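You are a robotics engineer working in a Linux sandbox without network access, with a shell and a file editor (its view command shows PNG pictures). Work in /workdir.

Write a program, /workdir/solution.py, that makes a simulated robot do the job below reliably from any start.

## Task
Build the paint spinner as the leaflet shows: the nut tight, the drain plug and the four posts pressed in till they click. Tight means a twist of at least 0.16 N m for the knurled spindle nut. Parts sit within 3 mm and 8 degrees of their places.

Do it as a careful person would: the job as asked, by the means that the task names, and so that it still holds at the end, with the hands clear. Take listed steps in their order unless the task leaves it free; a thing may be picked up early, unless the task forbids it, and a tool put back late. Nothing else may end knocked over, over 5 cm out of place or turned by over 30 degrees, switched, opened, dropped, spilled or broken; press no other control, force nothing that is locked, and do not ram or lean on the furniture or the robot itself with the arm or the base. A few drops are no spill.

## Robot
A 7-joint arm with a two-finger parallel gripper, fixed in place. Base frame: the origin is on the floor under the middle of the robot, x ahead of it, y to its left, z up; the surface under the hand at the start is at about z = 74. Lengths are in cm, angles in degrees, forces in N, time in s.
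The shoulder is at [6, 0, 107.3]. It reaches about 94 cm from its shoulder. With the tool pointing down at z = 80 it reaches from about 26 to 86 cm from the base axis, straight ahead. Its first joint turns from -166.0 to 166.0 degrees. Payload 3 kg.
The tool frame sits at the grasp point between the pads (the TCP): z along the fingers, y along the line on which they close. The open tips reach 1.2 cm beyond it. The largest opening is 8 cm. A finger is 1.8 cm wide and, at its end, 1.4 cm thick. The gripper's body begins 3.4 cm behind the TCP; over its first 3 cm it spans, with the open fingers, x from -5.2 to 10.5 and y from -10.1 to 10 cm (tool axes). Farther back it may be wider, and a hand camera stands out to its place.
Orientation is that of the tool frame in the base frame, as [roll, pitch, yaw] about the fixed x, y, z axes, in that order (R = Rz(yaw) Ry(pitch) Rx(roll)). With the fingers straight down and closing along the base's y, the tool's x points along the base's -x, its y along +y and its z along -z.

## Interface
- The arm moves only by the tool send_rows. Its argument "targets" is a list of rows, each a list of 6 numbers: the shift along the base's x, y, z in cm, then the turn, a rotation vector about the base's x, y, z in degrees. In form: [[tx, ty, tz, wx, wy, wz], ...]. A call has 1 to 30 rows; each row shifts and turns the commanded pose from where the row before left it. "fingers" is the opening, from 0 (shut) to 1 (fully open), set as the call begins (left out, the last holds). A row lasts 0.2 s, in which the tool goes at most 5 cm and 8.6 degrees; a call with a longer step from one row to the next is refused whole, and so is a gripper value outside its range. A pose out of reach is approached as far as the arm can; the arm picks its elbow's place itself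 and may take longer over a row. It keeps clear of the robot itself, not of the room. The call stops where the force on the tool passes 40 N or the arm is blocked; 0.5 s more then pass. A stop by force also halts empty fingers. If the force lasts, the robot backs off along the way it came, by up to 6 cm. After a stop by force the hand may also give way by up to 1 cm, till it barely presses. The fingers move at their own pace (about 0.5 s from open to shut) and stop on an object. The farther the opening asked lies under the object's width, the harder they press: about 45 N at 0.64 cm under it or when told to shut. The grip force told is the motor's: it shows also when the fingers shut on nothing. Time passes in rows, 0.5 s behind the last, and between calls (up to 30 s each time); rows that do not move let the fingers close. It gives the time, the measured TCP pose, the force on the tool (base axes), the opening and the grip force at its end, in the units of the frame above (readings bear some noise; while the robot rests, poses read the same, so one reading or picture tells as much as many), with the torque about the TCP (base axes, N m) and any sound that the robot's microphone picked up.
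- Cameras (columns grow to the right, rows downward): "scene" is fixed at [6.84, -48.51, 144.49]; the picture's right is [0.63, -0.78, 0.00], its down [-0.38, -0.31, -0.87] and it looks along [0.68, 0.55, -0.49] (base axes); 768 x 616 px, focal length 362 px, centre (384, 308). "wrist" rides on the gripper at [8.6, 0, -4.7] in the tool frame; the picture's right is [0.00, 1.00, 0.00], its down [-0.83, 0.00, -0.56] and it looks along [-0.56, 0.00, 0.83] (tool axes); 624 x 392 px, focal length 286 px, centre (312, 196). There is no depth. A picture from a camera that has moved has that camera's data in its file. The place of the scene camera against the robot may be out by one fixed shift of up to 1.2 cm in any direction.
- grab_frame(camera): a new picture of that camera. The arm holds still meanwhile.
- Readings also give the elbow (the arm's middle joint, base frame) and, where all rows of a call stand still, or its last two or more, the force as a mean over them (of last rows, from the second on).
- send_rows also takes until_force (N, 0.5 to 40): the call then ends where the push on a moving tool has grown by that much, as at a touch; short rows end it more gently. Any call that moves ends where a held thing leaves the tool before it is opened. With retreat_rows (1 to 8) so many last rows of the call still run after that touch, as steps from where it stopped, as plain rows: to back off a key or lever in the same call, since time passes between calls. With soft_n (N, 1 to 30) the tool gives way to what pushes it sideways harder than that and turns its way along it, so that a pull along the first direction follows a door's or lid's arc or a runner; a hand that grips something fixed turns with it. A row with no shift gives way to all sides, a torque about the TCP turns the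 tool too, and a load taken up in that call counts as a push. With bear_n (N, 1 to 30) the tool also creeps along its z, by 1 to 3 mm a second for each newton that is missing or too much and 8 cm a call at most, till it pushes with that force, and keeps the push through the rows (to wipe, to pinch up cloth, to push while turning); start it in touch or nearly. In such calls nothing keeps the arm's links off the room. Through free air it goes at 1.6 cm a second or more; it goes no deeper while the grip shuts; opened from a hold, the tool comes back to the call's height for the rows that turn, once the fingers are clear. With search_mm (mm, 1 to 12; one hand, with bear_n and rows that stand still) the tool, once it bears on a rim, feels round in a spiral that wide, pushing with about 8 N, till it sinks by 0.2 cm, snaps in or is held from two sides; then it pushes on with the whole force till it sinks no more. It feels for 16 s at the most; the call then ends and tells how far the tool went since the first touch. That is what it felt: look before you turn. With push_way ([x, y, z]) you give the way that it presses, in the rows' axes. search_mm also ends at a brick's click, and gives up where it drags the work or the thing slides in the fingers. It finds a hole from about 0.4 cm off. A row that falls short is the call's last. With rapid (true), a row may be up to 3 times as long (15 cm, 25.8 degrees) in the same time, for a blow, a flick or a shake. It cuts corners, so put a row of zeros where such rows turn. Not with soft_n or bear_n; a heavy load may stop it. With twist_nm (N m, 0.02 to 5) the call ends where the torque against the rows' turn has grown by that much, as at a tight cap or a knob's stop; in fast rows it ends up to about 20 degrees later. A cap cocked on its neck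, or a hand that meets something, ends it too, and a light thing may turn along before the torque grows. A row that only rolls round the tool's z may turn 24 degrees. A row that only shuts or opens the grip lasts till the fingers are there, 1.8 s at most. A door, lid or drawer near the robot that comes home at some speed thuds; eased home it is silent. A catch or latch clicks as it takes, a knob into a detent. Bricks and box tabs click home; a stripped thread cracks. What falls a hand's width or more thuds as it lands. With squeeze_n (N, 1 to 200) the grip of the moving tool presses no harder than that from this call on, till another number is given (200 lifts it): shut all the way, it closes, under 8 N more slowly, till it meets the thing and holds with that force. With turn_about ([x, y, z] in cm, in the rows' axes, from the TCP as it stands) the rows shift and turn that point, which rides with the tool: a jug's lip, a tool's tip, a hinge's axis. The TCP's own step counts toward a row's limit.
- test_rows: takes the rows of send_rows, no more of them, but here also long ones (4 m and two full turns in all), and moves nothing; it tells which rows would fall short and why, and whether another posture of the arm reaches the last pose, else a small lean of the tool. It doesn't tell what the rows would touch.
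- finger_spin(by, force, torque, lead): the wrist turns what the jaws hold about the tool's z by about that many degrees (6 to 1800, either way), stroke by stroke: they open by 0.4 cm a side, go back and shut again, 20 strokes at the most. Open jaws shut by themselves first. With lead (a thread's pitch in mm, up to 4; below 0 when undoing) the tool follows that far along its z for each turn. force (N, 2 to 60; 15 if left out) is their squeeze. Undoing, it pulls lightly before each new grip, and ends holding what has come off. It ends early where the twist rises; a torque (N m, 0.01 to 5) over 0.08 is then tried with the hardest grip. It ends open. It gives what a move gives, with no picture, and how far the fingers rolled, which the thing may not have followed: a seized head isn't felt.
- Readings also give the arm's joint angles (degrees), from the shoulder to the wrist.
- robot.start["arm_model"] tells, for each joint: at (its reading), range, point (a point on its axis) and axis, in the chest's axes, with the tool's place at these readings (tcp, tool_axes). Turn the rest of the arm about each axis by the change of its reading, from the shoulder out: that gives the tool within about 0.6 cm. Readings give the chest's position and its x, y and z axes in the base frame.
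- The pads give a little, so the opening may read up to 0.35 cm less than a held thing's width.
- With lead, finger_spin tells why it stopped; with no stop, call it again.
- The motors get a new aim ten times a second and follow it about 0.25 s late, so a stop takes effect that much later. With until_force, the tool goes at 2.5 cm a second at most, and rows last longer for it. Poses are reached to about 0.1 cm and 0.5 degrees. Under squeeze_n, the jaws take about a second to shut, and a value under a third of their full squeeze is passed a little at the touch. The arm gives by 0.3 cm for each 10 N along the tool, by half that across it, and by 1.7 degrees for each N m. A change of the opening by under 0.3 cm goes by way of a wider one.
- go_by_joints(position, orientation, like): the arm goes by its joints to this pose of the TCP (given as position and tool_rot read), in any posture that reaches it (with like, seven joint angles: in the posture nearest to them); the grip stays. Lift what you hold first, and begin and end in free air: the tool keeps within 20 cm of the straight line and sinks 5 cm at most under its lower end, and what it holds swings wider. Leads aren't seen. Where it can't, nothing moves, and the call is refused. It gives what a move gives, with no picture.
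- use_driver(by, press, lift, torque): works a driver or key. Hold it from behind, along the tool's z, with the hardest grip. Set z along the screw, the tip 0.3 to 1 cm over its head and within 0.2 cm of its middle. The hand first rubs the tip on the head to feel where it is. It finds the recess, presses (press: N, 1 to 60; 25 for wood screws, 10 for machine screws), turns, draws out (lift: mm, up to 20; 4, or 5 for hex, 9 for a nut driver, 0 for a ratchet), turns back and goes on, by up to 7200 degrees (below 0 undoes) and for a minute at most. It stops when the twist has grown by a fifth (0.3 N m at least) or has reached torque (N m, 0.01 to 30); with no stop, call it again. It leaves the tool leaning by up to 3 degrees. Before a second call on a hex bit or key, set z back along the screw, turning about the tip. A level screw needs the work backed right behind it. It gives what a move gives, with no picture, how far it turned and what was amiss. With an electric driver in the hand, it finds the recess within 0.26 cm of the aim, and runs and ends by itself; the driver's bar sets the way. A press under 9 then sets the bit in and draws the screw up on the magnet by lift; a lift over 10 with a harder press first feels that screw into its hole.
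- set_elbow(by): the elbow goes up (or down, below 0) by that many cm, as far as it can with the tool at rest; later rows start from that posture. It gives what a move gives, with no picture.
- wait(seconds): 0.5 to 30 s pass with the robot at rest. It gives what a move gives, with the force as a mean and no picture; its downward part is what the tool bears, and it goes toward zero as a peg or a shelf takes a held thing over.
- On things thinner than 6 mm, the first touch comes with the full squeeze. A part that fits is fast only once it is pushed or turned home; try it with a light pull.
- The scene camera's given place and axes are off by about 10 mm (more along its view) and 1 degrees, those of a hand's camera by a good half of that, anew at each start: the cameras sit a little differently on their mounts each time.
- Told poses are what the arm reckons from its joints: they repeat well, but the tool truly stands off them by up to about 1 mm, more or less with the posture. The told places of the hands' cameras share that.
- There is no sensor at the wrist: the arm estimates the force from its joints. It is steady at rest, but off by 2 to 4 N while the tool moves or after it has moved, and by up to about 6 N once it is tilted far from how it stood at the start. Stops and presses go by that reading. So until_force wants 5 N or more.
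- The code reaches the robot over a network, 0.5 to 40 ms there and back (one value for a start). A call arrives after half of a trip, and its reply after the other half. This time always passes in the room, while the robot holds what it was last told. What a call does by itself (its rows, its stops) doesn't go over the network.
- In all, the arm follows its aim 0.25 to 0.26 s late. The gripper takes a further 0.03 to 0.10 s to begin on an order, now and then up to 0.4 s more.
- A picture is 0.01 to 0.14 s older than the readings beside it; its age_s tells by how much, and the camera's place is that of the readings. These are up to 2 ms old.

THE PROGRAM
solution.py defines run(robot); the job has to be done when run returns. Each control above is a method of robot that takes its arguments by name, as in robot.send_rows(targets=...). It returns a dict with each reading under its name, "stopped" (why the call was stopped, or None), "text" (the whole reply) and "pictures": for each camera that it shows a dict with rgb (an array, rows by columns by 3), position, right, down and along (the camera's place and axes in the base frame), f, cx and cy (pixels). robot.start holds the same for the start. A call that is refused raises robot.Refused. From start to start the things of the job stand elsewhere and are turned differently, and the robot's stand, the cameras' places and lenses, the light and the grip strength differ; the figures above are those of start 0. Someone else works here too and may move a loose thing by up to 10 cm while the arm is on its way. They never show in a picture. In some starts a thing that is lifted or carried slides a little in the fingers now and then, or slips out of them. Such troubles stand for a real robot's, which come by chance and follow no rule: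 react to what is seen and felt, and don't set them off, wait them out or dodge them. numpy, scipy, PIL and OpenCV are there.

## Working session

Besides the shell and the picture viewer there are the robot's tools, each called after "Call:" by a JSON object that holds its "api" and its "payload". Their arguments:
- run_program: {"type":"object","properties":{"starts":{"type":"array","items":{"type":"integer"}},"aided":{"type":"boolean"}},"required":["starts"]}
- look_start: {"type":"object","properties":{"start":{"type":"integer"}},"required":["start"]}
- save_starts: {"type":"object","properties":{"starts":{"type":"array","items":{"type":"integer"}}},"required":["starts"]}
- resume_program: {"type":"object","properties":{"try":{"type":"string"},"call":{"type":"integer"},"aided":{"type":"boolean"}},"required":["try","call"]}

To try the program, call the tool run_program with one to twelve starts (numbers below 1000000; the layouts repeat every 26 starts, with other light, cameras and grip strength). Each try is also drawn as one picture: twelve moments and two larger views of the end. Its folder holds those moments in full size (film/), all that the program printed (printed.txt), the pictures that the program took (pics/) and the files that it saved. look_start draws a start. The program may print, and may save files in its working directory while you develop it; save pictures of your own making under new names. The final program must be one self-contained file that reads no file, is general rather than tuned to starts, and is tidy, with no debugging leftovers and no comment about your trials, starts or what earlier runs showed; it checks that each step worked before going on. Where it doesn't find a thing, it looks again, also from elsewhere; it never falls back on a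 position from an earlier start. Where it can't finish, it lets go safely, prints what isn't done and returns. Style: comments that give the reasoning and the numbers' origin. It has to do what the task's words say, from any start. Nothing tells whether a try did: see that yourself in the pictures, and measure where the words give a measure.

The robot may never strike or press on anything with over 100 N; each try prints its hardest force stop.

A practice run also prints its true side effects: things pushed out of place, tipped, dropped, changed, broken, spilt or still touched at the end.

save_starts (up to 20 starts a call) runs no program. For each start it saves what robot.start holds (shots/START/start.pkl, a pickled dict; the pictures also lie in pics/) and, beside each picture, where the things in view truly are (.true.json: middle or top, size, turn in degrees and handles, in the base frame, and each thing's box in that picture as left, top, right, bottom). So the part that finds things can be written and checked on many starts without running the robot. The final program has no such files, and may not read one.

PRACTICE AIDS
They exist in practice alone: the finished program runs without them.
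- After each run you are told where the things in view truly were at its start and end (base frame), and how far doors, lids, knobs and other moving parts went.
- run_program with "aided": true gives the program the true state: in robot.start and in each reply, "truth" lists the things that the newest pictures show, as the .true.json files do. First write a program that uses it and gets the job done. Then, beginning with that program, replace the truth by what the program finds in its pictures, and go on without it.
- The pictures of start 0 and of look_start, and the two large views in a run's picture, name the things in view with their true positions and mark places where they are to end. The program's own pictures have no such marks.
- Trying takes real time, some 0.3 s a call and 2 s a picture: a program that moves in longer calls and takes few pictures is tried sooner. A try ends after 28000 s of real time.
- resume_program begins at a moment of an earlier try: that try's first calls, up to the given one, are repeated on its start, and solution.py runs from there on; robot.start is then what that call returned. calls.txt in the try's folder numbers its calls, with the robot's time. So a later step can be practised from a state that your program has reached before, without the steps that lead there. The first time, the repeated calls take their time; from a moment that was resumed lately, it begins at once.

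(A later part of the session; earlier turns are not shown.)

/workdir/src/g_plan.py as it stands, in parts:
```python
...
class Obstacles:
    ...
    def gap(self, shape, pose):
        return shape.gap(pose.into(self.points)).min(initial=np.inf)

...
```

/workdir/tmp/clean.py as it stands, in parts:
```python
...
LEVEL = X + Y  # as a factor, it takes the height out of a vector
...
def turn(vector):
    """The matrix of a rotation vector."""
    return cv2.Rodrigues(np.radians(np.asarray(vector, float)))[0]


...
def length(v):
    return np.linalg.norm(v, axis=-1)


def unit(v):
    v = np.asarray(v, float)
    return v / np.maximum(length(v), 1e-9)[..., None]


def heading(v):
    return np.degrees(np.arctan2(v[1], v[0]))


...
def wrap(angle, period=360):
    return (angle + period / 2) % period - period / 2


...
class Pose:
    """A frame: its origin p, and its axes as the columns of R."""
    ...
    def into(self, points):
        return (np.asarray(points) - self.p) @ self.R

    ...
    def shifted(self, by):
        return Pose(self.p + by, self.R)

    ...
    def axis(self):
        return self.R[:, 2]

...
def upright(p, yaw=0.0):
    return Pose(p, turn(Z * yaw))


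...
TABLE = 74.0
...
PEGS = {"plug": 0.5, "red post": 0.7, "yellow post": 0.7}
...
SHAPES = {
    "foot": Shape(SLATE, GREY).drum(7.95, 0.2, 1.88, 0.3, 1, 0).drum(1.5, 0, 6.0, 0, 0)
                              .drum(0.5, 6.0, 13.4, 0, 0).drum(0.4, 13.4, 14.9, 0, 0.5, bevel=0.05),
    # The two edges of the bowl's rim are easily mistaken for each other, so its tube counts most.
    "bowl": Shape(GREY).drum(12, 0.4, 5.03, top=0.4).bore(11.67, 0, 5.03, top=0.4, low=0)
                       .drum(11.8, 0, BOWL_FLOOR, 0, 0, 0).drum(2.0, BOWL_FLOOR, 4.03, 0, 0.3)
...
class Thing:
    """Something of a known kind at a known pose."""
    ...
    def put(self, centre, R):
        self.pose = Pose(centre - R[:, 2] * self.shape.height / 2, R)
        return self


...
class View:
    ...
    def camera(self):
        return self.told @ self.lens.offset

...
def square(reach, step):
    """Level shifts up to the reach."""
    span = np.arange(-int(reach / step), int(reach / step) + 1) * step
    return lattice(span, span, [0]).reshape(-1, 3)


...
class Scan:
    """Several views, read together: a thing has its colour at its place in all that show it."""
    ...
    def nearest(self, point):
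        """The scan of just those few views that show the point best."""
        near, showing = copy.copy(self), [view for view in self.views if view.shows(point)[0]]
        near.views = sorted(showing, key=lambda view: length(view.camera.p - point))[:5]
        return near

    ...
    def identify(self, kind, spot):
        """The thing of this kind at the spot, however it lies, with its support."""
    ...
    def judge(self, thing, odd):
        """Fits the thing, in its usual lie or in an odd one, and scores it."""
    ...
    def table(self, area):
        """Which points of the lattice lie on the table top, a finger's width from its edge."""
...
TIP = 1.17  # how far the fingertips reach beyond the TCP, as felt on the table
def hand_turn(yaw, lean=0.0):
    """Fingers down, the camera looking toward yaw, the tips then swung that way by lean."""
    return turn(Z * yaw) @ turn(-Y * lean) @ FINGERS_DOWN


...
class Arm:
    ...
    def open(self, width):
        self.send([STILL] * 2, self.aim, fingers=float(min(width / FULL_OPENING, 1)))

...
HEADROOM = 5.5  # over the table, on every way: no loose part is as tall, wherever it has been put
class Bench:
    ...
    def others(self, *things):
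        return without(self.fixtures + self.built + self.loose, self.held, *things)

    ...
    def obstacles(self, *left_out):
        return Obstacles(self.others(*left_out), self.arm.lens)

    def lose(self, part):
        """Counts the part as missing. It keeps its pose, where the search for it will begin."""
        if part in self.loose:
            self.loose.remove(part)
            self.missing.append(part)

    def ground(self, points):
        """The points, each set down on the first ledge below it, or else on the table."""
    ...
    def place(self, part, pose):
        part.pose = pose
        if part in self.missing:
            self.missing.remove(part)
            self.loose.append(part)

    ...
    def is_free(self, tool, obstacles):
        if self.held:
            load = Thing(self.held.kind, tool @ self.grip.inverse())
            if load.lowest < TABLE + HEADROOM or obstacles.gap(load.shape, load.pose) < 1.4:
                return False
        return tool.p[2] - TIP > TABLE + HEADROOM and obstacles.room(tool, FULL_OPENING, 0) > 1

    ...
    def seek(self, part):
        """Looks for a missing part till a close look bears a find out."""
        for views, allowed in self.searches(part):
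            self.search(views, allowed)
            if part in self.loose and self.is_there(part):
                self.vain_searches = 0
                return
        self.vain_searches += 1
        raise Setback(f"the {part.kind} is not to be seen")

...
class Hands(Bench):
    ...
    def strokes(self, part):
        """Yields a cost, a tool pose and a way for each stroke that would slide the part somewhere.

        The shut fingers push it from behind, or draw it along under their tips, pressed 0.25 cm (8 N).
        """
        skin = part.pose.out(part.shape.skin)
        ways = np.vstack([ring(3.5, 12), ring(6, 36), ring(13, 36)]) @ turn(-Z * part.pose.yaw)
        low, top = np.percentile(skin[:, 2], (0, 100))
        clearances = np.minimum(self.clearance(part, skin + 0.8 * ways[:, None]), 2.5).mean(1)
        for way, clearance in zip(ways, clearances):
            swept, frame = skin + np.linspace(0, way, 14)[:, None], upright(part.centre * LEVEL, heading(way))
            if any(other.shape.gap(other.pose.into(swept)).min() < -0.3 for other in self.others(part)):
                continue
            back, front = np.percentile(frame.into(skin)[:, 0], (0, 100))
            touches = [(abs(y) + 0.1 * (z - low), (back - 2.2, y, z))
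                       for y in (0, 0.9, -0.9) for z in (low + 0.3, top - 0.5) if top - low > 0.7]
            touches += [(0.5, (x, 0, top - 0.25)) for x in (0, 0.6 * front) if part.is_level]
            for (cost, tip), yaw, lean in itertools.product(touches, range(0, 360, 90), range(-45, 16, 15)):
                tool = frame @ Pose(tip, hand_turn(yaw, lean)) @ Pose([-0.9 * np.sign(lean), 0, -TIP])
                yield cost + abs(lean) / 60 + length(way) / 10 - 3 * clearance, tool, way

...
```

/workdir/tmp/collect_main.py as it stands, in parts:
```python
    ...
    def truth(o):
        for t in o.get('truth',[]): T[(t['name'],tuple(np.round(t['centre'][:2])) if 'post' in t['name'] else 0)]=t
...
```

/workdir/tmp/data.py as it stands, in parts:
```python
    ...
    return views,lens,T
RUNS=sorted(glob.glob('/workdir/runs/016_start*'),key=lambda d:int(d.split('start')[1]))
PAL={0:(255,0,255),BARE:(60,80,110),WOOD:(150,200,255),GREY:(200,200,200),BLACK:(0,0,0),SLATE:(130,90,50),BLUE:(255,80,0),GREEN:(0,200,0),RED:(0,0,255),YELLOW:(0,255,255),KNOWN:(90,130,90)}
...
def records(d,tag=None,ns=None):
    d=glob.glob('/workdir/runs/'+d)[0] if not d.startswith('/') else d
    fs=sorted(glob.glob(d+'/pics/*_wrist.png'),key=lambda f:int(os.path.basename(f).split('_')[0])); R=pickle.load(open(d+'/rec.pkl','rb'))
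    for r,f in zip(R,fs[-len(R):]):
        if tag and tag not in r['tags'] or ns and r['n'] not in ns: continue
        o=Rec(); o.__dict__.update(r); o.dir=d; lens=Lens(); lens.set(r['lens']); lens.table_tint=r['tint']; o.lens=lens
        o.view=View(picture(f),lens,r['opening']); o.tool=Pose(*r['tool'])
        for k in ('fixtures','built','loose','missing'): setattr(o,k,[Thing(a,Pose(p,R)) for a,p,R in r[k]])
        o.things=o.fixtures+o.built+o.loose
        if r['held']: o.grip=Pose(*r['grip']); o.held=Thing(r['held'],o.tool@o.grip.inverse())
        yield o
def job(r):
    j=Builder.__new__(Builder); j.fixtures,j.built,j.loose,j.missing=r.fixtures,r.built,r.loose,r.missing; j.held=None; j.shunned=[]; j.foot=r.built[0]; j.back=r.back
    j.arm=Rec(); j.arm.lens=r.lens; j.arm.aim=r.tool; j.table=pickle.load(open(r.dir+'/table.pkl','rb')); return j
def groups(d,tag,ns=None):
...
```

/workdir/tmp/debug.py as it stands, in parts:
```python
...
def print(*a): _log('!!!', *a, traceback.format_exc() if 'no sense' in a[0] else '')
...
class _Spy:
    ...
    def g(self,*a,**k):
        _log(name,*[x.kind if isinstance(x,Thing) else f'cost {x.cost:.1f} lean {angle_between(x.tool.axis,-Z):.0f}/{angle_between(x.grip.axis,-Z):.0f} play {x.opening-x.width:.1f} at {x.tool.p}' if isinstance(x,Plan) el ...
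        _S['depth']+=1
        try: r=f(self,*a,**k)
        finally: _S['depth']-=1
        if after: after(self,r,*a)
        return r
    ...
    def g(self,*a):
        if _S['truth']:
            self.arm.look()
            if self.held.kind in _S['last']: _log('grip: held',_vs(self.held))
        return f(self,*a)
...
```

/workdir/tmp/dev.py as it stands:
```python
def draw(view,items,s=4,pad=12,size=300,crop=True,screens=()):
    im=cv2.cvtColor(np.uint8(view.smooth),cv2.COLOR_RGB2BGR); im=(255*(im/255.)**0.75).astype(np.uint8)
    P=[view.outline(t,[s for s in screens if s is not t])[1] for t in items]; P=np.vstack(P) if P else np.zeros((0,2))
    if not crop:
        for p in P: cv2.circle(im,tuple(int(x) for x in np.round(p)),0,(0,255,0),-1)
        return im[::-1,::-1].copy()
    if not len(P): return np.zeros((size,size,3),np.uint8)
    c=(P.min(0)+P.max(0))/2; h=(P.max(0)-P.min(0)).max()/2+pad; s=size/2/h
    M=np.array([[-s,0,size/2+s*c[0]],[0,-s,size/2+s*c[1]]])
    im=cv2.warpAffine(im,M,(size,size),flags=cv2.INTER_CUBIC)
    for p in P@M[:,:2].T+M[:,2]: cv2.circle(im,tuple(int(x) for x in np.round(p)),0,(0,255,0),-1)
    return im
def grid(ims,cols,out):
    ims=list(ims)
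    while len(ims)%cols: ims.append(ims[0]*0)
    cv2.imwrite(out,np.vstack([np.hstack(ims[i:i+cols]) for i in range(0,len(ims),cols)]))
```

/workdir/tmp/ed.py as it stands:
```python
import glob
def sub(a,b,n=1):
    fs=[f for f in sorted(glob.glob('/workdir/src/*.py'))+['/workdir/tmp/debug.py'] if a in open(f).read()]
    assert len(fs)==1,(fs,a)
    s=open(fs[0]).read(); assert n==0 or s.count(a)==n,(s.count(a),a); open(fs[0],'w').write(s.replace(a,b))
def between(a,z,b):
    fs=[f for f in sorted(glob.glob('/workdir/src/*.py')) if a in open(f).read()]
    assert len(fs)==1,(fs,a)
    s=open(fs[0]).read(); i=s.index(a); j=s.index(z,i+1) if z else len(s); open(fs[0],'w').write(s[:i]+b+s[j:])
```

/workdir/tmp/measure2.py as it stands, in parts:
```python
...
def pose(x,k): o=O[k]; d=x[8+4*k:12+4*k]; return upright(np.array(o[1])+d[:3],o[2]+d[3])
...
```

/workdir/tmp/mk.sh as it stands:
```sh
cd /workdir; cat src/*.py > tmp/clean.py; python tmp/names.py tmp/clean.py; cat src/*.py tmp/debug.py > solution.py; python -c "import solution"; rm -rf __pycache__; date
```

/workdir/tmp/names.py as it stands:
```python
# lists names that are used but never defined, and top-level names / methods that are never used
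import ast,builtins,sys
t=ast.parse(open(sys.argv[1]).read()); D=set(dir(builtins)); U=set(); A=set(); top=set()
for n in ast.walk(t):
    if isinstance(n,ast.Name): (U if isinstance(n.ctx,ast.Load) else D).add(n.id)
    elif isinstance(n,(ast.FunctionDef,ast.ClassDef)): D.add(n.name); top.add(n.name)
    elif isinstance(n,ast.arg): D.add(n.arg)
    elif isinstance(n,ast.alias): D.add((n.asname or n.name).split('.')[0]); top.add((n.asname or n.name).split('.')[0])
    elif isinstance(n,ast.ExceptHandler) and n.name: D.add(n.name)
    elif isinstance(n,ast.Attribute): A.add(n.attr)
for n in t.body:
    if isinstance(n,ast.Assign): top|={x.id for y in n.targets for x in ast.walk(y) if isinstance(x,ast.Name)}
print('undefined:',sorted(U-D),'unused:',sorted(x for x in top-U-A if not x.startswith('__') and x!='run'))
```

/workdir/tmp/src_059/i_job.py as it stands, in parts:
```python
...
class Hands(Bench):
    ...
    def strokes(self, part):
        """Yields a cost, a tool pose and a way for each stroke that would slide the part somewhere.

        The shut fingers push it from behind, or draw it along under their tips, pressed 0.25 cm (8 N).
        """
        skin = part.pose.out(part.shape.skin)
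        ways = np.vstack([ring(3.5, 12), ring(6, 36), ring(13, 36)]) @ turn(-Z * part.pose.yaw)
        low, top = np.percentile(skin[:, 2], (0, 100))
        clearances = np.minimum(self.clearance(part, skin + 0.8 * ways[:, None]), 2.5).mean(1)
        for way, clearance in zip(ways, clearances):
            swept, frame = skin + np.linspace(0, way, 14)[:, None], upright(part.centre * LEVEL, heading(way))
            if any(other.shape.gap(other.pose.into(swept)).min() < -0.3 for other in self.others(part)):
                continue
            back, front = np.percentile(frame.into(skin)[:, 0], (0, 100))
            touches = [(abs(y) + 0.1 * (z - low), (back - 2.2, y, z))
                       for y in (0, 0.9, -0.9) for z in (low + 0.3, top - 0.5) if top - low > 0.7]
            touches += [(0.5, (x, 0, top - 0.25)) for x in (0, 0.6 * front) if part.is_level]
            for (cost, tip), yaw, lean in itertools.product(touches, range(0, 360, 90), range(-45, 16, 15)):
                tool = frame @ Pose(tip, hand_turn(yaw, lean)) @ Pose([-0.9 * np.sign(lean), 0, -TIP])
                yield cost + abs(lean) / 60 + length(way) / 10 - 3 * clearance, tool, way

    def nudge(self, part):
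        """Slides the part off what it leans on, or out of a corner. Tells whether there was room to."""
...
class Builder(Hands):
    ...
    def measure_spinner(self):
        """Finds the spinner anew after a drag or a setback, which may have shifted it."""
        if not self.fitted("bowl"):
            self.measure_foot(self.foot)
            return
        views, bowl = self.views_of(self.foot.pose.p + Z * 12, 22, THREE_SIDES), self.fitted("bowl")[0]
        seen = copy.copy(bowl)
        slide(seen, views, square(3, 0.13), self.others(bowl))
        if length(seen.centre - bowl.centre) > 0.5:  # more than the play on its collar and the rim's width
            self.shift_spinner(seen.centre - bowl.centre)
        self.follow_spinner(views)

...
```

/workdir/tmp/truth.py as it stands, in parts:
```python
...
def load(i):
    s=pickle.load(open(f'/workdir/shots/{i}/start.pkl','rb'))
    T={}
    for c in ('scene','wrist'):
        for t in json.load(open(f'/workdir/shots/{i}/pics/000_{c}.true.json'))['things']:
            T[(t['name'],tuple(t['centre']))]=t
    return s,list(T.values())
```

```bash
cd /workdir && cat > tmp/e1.py <<'EOF'
exec(open('/workdir/tmp/ed.py').read())
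sub('''            if load.lowest < TABLE + HEADROOM or obstacles.gap(load.shape, load.pose) < 1.4:
''','''            # A load may slide by 1 cm in the fingers, and a long one may tip as well.
            if load.lowest < TABLE + HEADROOM or obstacles.gap(load.shape, load.pose) < 1 + 0.3 * load.shape.ball:
''')
sub('square(3, 0.13), self.others(bowl)','square(10, 0.13), self.others(bowl)')
EOF
python tmp/e1.py; cat > tmp/t2.py <<'EOF'
exec(open('/workdir/tmp/data.py').read())
print({k:round(s.ball,1) for k,s in SHAPES.items()})
for n in (140,170,200,871,970,1084,1107):
    r=next(records('060_start169',None,[n])); j=job(r)
    tr=min(r.truth['red post'],key=lambda t:abs(t['centre'][2]-74.7)); 
    part=min([p for p in j.loose+j.missing if p.kind=='red post'],key=lambda p:length(p.centre-tr['centre']))
    j.place(part,part.pose)
    class Done(Exception): pass
    def travel(goal): 
        tool=goal.shifted(-Z*6); way=j.shunned[-1]-part.centre
        fr=upright(part.centre*LEVEL,heading(way))
        print(n,part.centre,'tool',fr.into(tool.p),'lean %.0f'%np.degrees(np.arccos(-tool.axis[2])),'yaw %.0f'%wrap(heading(tool.R[:,1])-heading(way)),'way',way); raise Done
    j.travel=travel
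    try: print(j.nudge(part))
    except Done: pass
EOF
OMP_NUM_THREADS=1 python tmp/t2.py; sed -i 's/abs(y) + 0.1 \* (z - low)/abs(y) + z - low/' src/i_job.py; OMP_NUM_THREADS=1 python tmp/t2.py
```

```text
{'foot': np.float64(10.9), 'bowl': np.float64(12.3), 'drain': np.float64(1.0), 'plug': np.float64(1.6), 'sleeve': np.float64(1.3), 'bearing': np.float64(1.6), 'shield': np.float64(2.8), 'hub': np.float64(2.5), 'red arm': np.float64(9.6), 'yellow arm': np.float64(9.6), 'washer': np.float64(1.4), 'nut': np.float64(1.6), 'red post': np.float64(2.2), 'yellow post': np.float64(1.8), 'rack': np.float64(13.0), 'rest': np.float64(5.1), 'block': np.float64(2.1), 'leaflet': np.float64(25.7)}
140 [50.95 49.24 74.9 ] tool [-4.27 -1.47 76.52] lean 15 yaw -180 way [-11.24  -6.54   0.  ]
170 [50.88 49.12 74.87] tool [-4.27 -1.47 76.47] lean 15 yaw 0 way [-11.02  -6.89   0.  ]
200 [51.47 49.61 74.86] tool [-4.27 -1.47 75.78] lean 15 yaw -180 way [-10.38  -7.83   0.  ]
871 [51.32 49.35 74.85] tool [-4.27 -0.71 76.64] lean 45 yaw -180 way [-10.13  -8.14   0.  ]
970 [51.27 49.31 74.96] tool [-4.27 -0.71 76.76] lean 45 yaw -180 way [-10.54  -7.61   0.  ]
1084 [49.92 48.14 75.28] tool [-4.12 -0.   76.99] lean 0 yaw 0 way [-5.98 -0.49  0.  ]
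1107 [50.36 48.64 75.05] tool [-4.27 -1.47 76.82] lean 15 yaw -180 way [-10.8   -7.24   0.  ]
{'foot': np.float64(10.9), 'bowl': np.float64(12.3), 'drain': np.float64(1.0), 'plug': np.float64(1.6), 'sleeve': np.float64(1.3), 'bearing': np.float64(1.6), 'shield': np.float64(2.8), 'hub': np.float64(2.5), 'red arm': np.float64(9.6), 'yellow arm': np.float64(9.6), 'washer': np.float64(1.4), 'nut': np.float64(1.6), 'red post': np.float64(2.2), 'yellow post': np.float64(1.8), 'rack': np.float64(13.0), 'rest': np.float64(5.1), 'block': np.float64(2.1), 'leaflet': np.float64(25.7)}
140 [50.95 49.24 74.9 ] tool [-4.27 -1.47 75.8 ] lean 15 yaw -180 way [-11.24  -6.54   0.  ]
170 [50.88 49.12 74.87] tool [-4.27 -1.47 75.8 ] lean 15 yaw -180 way [-11.02  -6.89   0.  ]
200 [51.47 49.61 74.86] tool [-4.27 -1.47 75.78] lean 15 yaw -180 way [-10.38  -7.83   0.  ]
871 [51.32 49.35 74.85] tool [-4.27 -0.71 76.64] lean 45 yaw -180 way [-10.13  -8.14   0.  ]
970 [51.27 49.31 74.96] tool [-4.27 -0.71 76.76] lean 45 yaw -180 way [-10.54  -7.61   0.  ]
1084 [49.92 48.14 75.28] tool [-4.12 -0.   76.99] lean 0 yaw 0 way [-5.98 -0.49  0.  ]
1107 [50.36 48.64 75.05] tool [-4.27 -1.47 75.72] lean 15 yaw -180 way [-10.8   -7.24   0.  ]
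```

```bash
cd /workdir && cat > tmp/e1.py <<'EOF'
exec(open('/workdir/tmp/ed.py').read())
sub('''                tool = frame @ Pose(tip, hand_turn(yaw, lean)) @ Pose([-0.9 * np.sign(lean), 0, -TIP])
''','''                if tip[1] and lean and yaw % 180:
                    continue  # both set and leaning aside, the fingers would pass a small part by
                tool = frame @ Pose(tip, hand_turn(yaw, lean)) @ Pose([-0.9 * np.sign(lean), 0, -TIP])
''')
EOF
python tmp/e1.py; OMP_NUM_THREADS=1 python tmp/t2.py | tail -7
cat > tmp/t3.py <<'EOF'
exec(open('/workdir/tmp/data.py').read())
def flat_of(thing,z):
    step=180 if thing.kind=='washer' else 90
    hinge=unit(np.cross(Z,thing.pose.axis)+1e-9*X)
    f=Thing(thing.kind).put(thing.centre,turn(-hinge*wrap(thing.pose.tilt,step))@thing.pose.R)
    f.pose.p[2]+=z-f.lowest
    return f
def test(d):
    for G in groups(d,'is_there'):
        if G[-1].tags[1]!='is_there': continue
        G=G[-3:]; r=G[-1]; j=job(r); views=[g.view for g in G]
        # the point looked at
        A=sum(np.eye(3)-np.outer(v.camera.axis,v.camera.axis) for v in views); b=sum((np.eye(3)-np.outer(v.camera.axis,v.camera.axis))@v.camera.p for v in views)
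        if len(views)<2: continue
        pt=np.linalg.lstsq(A,b,rcond=None)[0]
        part=min(j.loose+j.missing,key=lambda p:length(p.centre-pt))
        tr=[t for g in G for t in (g.truth or {}).get(part.kind,[]) if length(np.array(t['centre'])-part.centre)<2.5]
        if not tr or 'arm' in part.kind or part.kind=='bowl' or tr[-1]['tilt']<5: continue
        tr=tr[-1]; scan=Scan(views,j.others(part)); j.lose(part); spot=j.ground(part.centre+Z*0.3)
        a=scan.judge(copy.copy(part),part.pose.tilt>0.01); i=scan.identify(part.kind,spot); old=max(a,i,key=first); new=old
        if i[1] and i[1].pose.tilt>0.01 and i[1].lean<25:
            near=scan.nearest(spot+Z); c=[i[1]]
            if part.kind in PEGS: c.append(Thing(part.kind,i[1].pose@Pose(Z*(SHAPES[part.kind].height+PEGS[part.kind]),turn(X*180))))
            new=max([old]+[near.judge(flat_of(t,spot[2]),False) for t in c],key=first)
        f=lambda s:'%.2f %s %3.0f'%(s[0],s[1].centre-tr['centre'],s[1].pose.tilt)
        print(os.path.basename(r.dir),r.n,part.kind,tr['centre'][2],tr['tilt'],'|',f(old),'|',f(new) if new is not old else '=',flush=True)
for d in sys.argv[1:]:
    for f in sorted(glob.glob('/workdir/runs/'+d)):
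        if os.path.exists(f+'/rec.pkl') and os.path.exists(f+'/table.pkl'):
            try: test(f)
            except Exception as e: print(f,repr(e))
EOF
(OMP_NUM_THREADS=1 timeout 560 python tmp/t3.py '060*' '05[0-8]*' > tmp/c1.txt 2>&1 &) ; OMP_NUM_THREADS=1 timeout 550 python tmp/t3.py '04[4-9]*' > tmp/c2.txt 2>&1; cat tmp/c1.txt tmp/c2.txt | cut -c1-130 | head -150
```

```text
140 [50.95 49.24 74.9 ] tool [-4.25 -0.9  75.61] lean 0 yaw -0 way [-9.93 -8.39  0.  ]
170 [50.88 49.12 74.87] tool [-4.26 -0.9  75.6 ] lean 0 yaw 0 way [-9.66 -8.7   0.  ]
200 [51.47 49.61 74.86] tool [-4.29  0.9  75.59] lean 0 yaw -180 way [4.09 4.39 0.  ]
871 [51.32 49.35 74.85] tool [-4.32  0.57 76.54] lean 15 yaw 180 way [8.57 9.78 0.  ]
970 [51.27 49.31 74.96] tool [-4.27 -0.57 76.66] lean 15 yaw -0 way [-9.06 -9.33  0.  ]
1084 [49.92 48.14 75.28] tool [-4.12 -0.   76.99] lean 0 yaw 0 way [-5.98 -0.49  0.  ]
1107 [50.36 48.64 75.05] tool [-4.27 -0.57 75.72] lean 15 yaw -180 way [-9.38 -9.    0.  ]
060_start161 410 washer 74.7 28 | 0.83 [0.11 0.07 0.05]  28 | =
060_start169 107 red post 74.7 90 | 0.75 [0.05 0.04 0.2 ]  91 | =
060_start169 170 red post 74.7 90 | 0.76 [0.08 0.01 0.16]  91 | =
060_start169 200 red post 74.7 90 | 0.79 [ 0.07 -0.01  0.18]  91 | =
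060_start169 746 red post 74.7 90 | 0.49 [-0.54 -0.36  0.25]  86 | 0.60 [-0.23 -0.57  0.03]  90
060_start169 763 red post 74.7 90 | 0.47 [-0.38 -0.43  0.21]  77 | =
060_start169 796 red post 74.7 90 | 0.47 [0.11 0.02 0.52]  64 | 0.59 [-0.16 -0.6   0.03]  90
060_start169 871 red post 74.7 90 | 0.79 [0.08 0.07 0.15]  91 | =
060_start169 897 red post 74.7 90 | 0.42 [-0.88 -0.85  1.35]   0 | =
060_start169 927 red post 74.7 90 | 0.49 [0.05 0.07 0.5 ]  76 | =
060_start169 970 red post 74.7 90 | 0.80 [0.08 0.05 0.18]  92 | =
060_start169 996 red post 74.7 90 | 0.76 [-0.02 -0.05  0.19]  92 | =
060_start169 1023 red post 74.7 90 | 0.61 [0.08 0.09 0.42]  98 | 0.61 [-0.22 -0.53  0.03]  90
060_start169 1049 red post 74.7 90 | 0.58 [-0.26 -0.58  0.61] 106 | =
060_start169 1065 red post 74.7 90 | 0.60 [-0.28 -0.56  0.58] 104 | =
060_start169 1107 red post 74.7 90 | 0.71 [0.11 0.   0.23]  94 | =
060_start169 1133 red post 74.7 90 | 0.74 [0.08 0.05 0.12]  92 | 0.79 [0.06 0.04 0.03]  90
060_start169 1157 red post 74.7 90 | 0.81 [0.09 0.04 0.1 ]  90 | 0.87 [0.1  0.05 0.03]  90
060_start172 461 red post 74.7 90 | 0.55 [ 0.16 -0.2   0.17]  94 | 0.57 [ 0.12 -0.13  0.03]  90
060_start174 103 red post 74.7 90 | 0.83 [-0.03  0.07  0.04]  90 | =
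060_start174 549 red post 74.7 90 | 0.84 [-0.03  0.07  0.08]  90 | =
055_start146 27 plug 74.8 90 | 0.78 [ 0.03 -0.09  0.05]  92 | 0.83 [ 0.01 -0.1  -0.  ]  90
056_start153 576 red post 74.8 90 | 0.80 [-0.07 -0.09 -0.09]  90 | =
058_start154 577 red post 74.8 90 | 0.85 [ 0.03  0.01 -0.08]  90 | 0.91 [ 0.02  0.   -0.07]  90
048_start141 504 yellow post 74.7 90 | 0.79 [ 0.04 -0.03  0.24]  88 | =
048_start146 161 red post 75.2 67 | 0.69 [0.01 0.1  0.29]  69 | =
048_start146 183 red post 75.1 72 | 0.65 [0.07 0.05 0.21]  67 | =
048_start146 206 red post 74.7 90 | 0.75 [0.07 0.01 0.19]  90 | 0.75 [-0.42 -0.45  0.03]  90
048_start146 345 plug 74.8 90 | 0.78 [ 0.   -0.06  0.01]  92 | 0.83 [-0.   -0.06 -0.  ]  90
048_start146 375 plug 74.8 90 | 0.81 [ 0.01 -0.06 -0.01]  91 | 0.87 [ 0.01 -0.06 -0.  ]  90
048_start146 405 plug 74.8 90 | 0.83 [-0.04  0.    0.01]  92 | 0.87 [-0.04 -0.01 -0.  ]  90
048_start146 433 plug 74.8 90 | 0.84 [-0.02 -0.02  0.05]  92 | 0.90 [-0.01 -0.04 -0.  ]  90
048_start146 459 plug 74.8 90 | 0.84 [ 0.04 -0.05  0.01]  92 | 0.89 [ 0.04 -0.06 -0.  ]  90
048_start146 486 plug 74.8 90 | 0.80 [ 0.06 -0.04  0.04]  91 | 0.85 [ 0.07 -0.06 -0.  ]  90
048_start146 516 plug 74.8 90 | 0.79 [-0.03 -0.06  0.06]  92 | 0.83 [-0.   -0.06 -0.  ]  90
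048_start146 542 plug 74.8 90 | 0.83 [-0.01 -0.04  0.01]  92 | 0.89 [-0.01 -0.04 -0.  ]  90
048_start146 569 plug 74.8 90 | 0.80 [ 0.04 -0.08  0.01]  91 | 0.85 [ 0.05 -0.08 -0.  ]  90
048_start146 595 plug 74.8 90 | 0.81 [ 0.07 -0.12 -0.02]  91 | 0.86 [ 0.07 -0.12 -0.  ]  90
048_start146 622 plug 74.8 90 | 0.81 [ 0.06 -0.09 -0.02]  90 | 0.87 [ 0.06 -0.09 -0.  ]  90
048_start146 648 plug 74.8 90 | 0.81 [ 0.07 -0.08 -0.02]  90 | 0.88 [ 0.06 -0.08 -0.  ]  90
048_start146 678 plug 74.8 90 | 0.79 [ 0.02 -0.14  0.01]  92 | 0.84 [ 0.03 -0.13 -0.  ]  90
048_start146 705 plug 74.8 90 | 0.79 [ 0.06 -0.13  0.05]  92 | 0.82 [ 0.07 -0.12 -0.  ]  90
048_start146 737 plug 74.8 90 | 0.82 [ 0.05 -0.06 -0.01]  91 | 0.87 [ 0.05 -0.06 -0.  ]  90
048_start146 765 plug 74.8 90 | 0.72 [ 0.05 -0.05 -0.06]  90 | 0.75 [ 0.05 -0.05 -0.  ]  90
048_start146 791 plug 74.8 90 | 0.80 [ 0.04 -0.15  0.03]  92 | 0.87 [ 0.04 -0.15 -0.  ]  90
048_start146 818 plug 74.8 90 | 0.78 [ 0.08 -0.03  0.  ]  92 | 0.83 [ 0.07 -0.02 -0.  ]  90
048_start146 850 plug 74.8 90 | 0.80 [ 0.08  0.02 -0.05]  92 | 0.86 [ 0.07  0.01 -0.  ]  90
048_start146 882 plug 74.8 90 | 0.79 [ 0.01 -0.03  0.04]  91 | 0.84 [ 0.03 -0.03 -0.  ]  90
048_start146 910 plug 74.8 90 | 0.78 [ 0.01 -0.06  0.03]  91 | 0.82 [ 0.02 -0.06 -0.  ]  90
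048_start146 936 plug 74.8 90 | 0.80 [0.08 0.   0.01]  91 | 0.85 [ 0.08 -0.01 -0.  ]  90
048_start146 967 plug 74.8 90 | 0.79 [ 0.08 -0.16 -0.01]  92 | 0.85 [ 0.08 -0.14 -0.  ]  90
048_start146 996 plug 74.8 90 | 0.81 [-0.02 -0.07  0.04]  91 | 0.87 [-0.   -0.08 -0.  ]  90
048_start146 1022 plug 74.8 90 | 0.84 [ 0.   -0.08  0.03]  90 | 0.90 [ 0.01 -0.08 -0.  ]  90
048_start146 1047 plug 74.8 90 | 0.82 [ 0.   -0.09  0.01]  91 | 0.87 [ 0.01 -0.09 -0.  ]  90
048_start146 1075 plug 74.8 90 | 0.79 [-0.03  0.03  0.  ]  91 | 0.85 [-0.03  0.03 -0.  ]  90
048_start146 1102 plug 74.8 90 | 0.80 [ 0.   -0.06  0.11]  90 | 0.83 [-0.  -0.1 -0. ]  90
048_start146 1132 plug 74.8 90 | 0.82 [0.07 0.01 0.03]  92 | 0.88 [ 0.08 -0.01 -0.  ]  90
048_start146 1159 plug 74.8 90 | 0.84 [ 0.09  0.01 -0.02]  92 | 0.90 [ 0.09  0.01 -0.  ]  90
048_start146 1186 plug 74.8 90 | 0.85 [0.06 0.02 0.05]  91 | 0.89 [ 0.06 -0.01 -0.  ]  90
048_start146 1215 plug 74.8 90 | 0.81 [-0.01 -0.    0.07]  92 | 0.83 [-0.01 -0.03 -0.  ]  90
048_start146 1244 plug 74.8 90 | 0.82 [0.07 0.06 0.03]  93 | 0.88 [ 0.07  0.04 -0.  ]  90
048_start147 130 yellow post 74.8 90 | 0.75 [-0.01  0.14  0.02]  89 | =
048_start147 209 yellow post 74.7 90 | 0.68 [-0.02  0.09  0.06]  88 | 0.77 [0.   0.1  0.04]  90
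048_start147 257 yellow post 74.7 90 | 0.76 [-0.08  0.08  0.12]  90 | 0.76 [0.   0.08 0.04]  90
048_start147 311 yellow post 74.8 90 | 0.73 [-0.01  0.04 -0.  ]  92 | 0.79 [ 0.01  0.03 -0.06]  90
048_start147 795 yellow post 74.8 90 | 0.63 [-0.    0.04  0.01]  88 | 0.65 [ 0.03  0.07 -0.06]  90
048_start148 103 red post 74.7 90 | 0.82 [-0.06 -0.03  0.04]  90 | =
048_start148 529 red post 74.7 90 | 0.83 [-0.07 -0.03  0.02]  90 | 0.88 [-0.07 -0.02  0.03]  90
```

```bash
cd /workdir && sh tmp/mk.sh; df -h /workdir | tail -1
```

```text
undefined: [] unused: []
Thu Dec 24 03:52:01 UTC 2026
/dev/vda        252G  8.3G   73G  11% /
```

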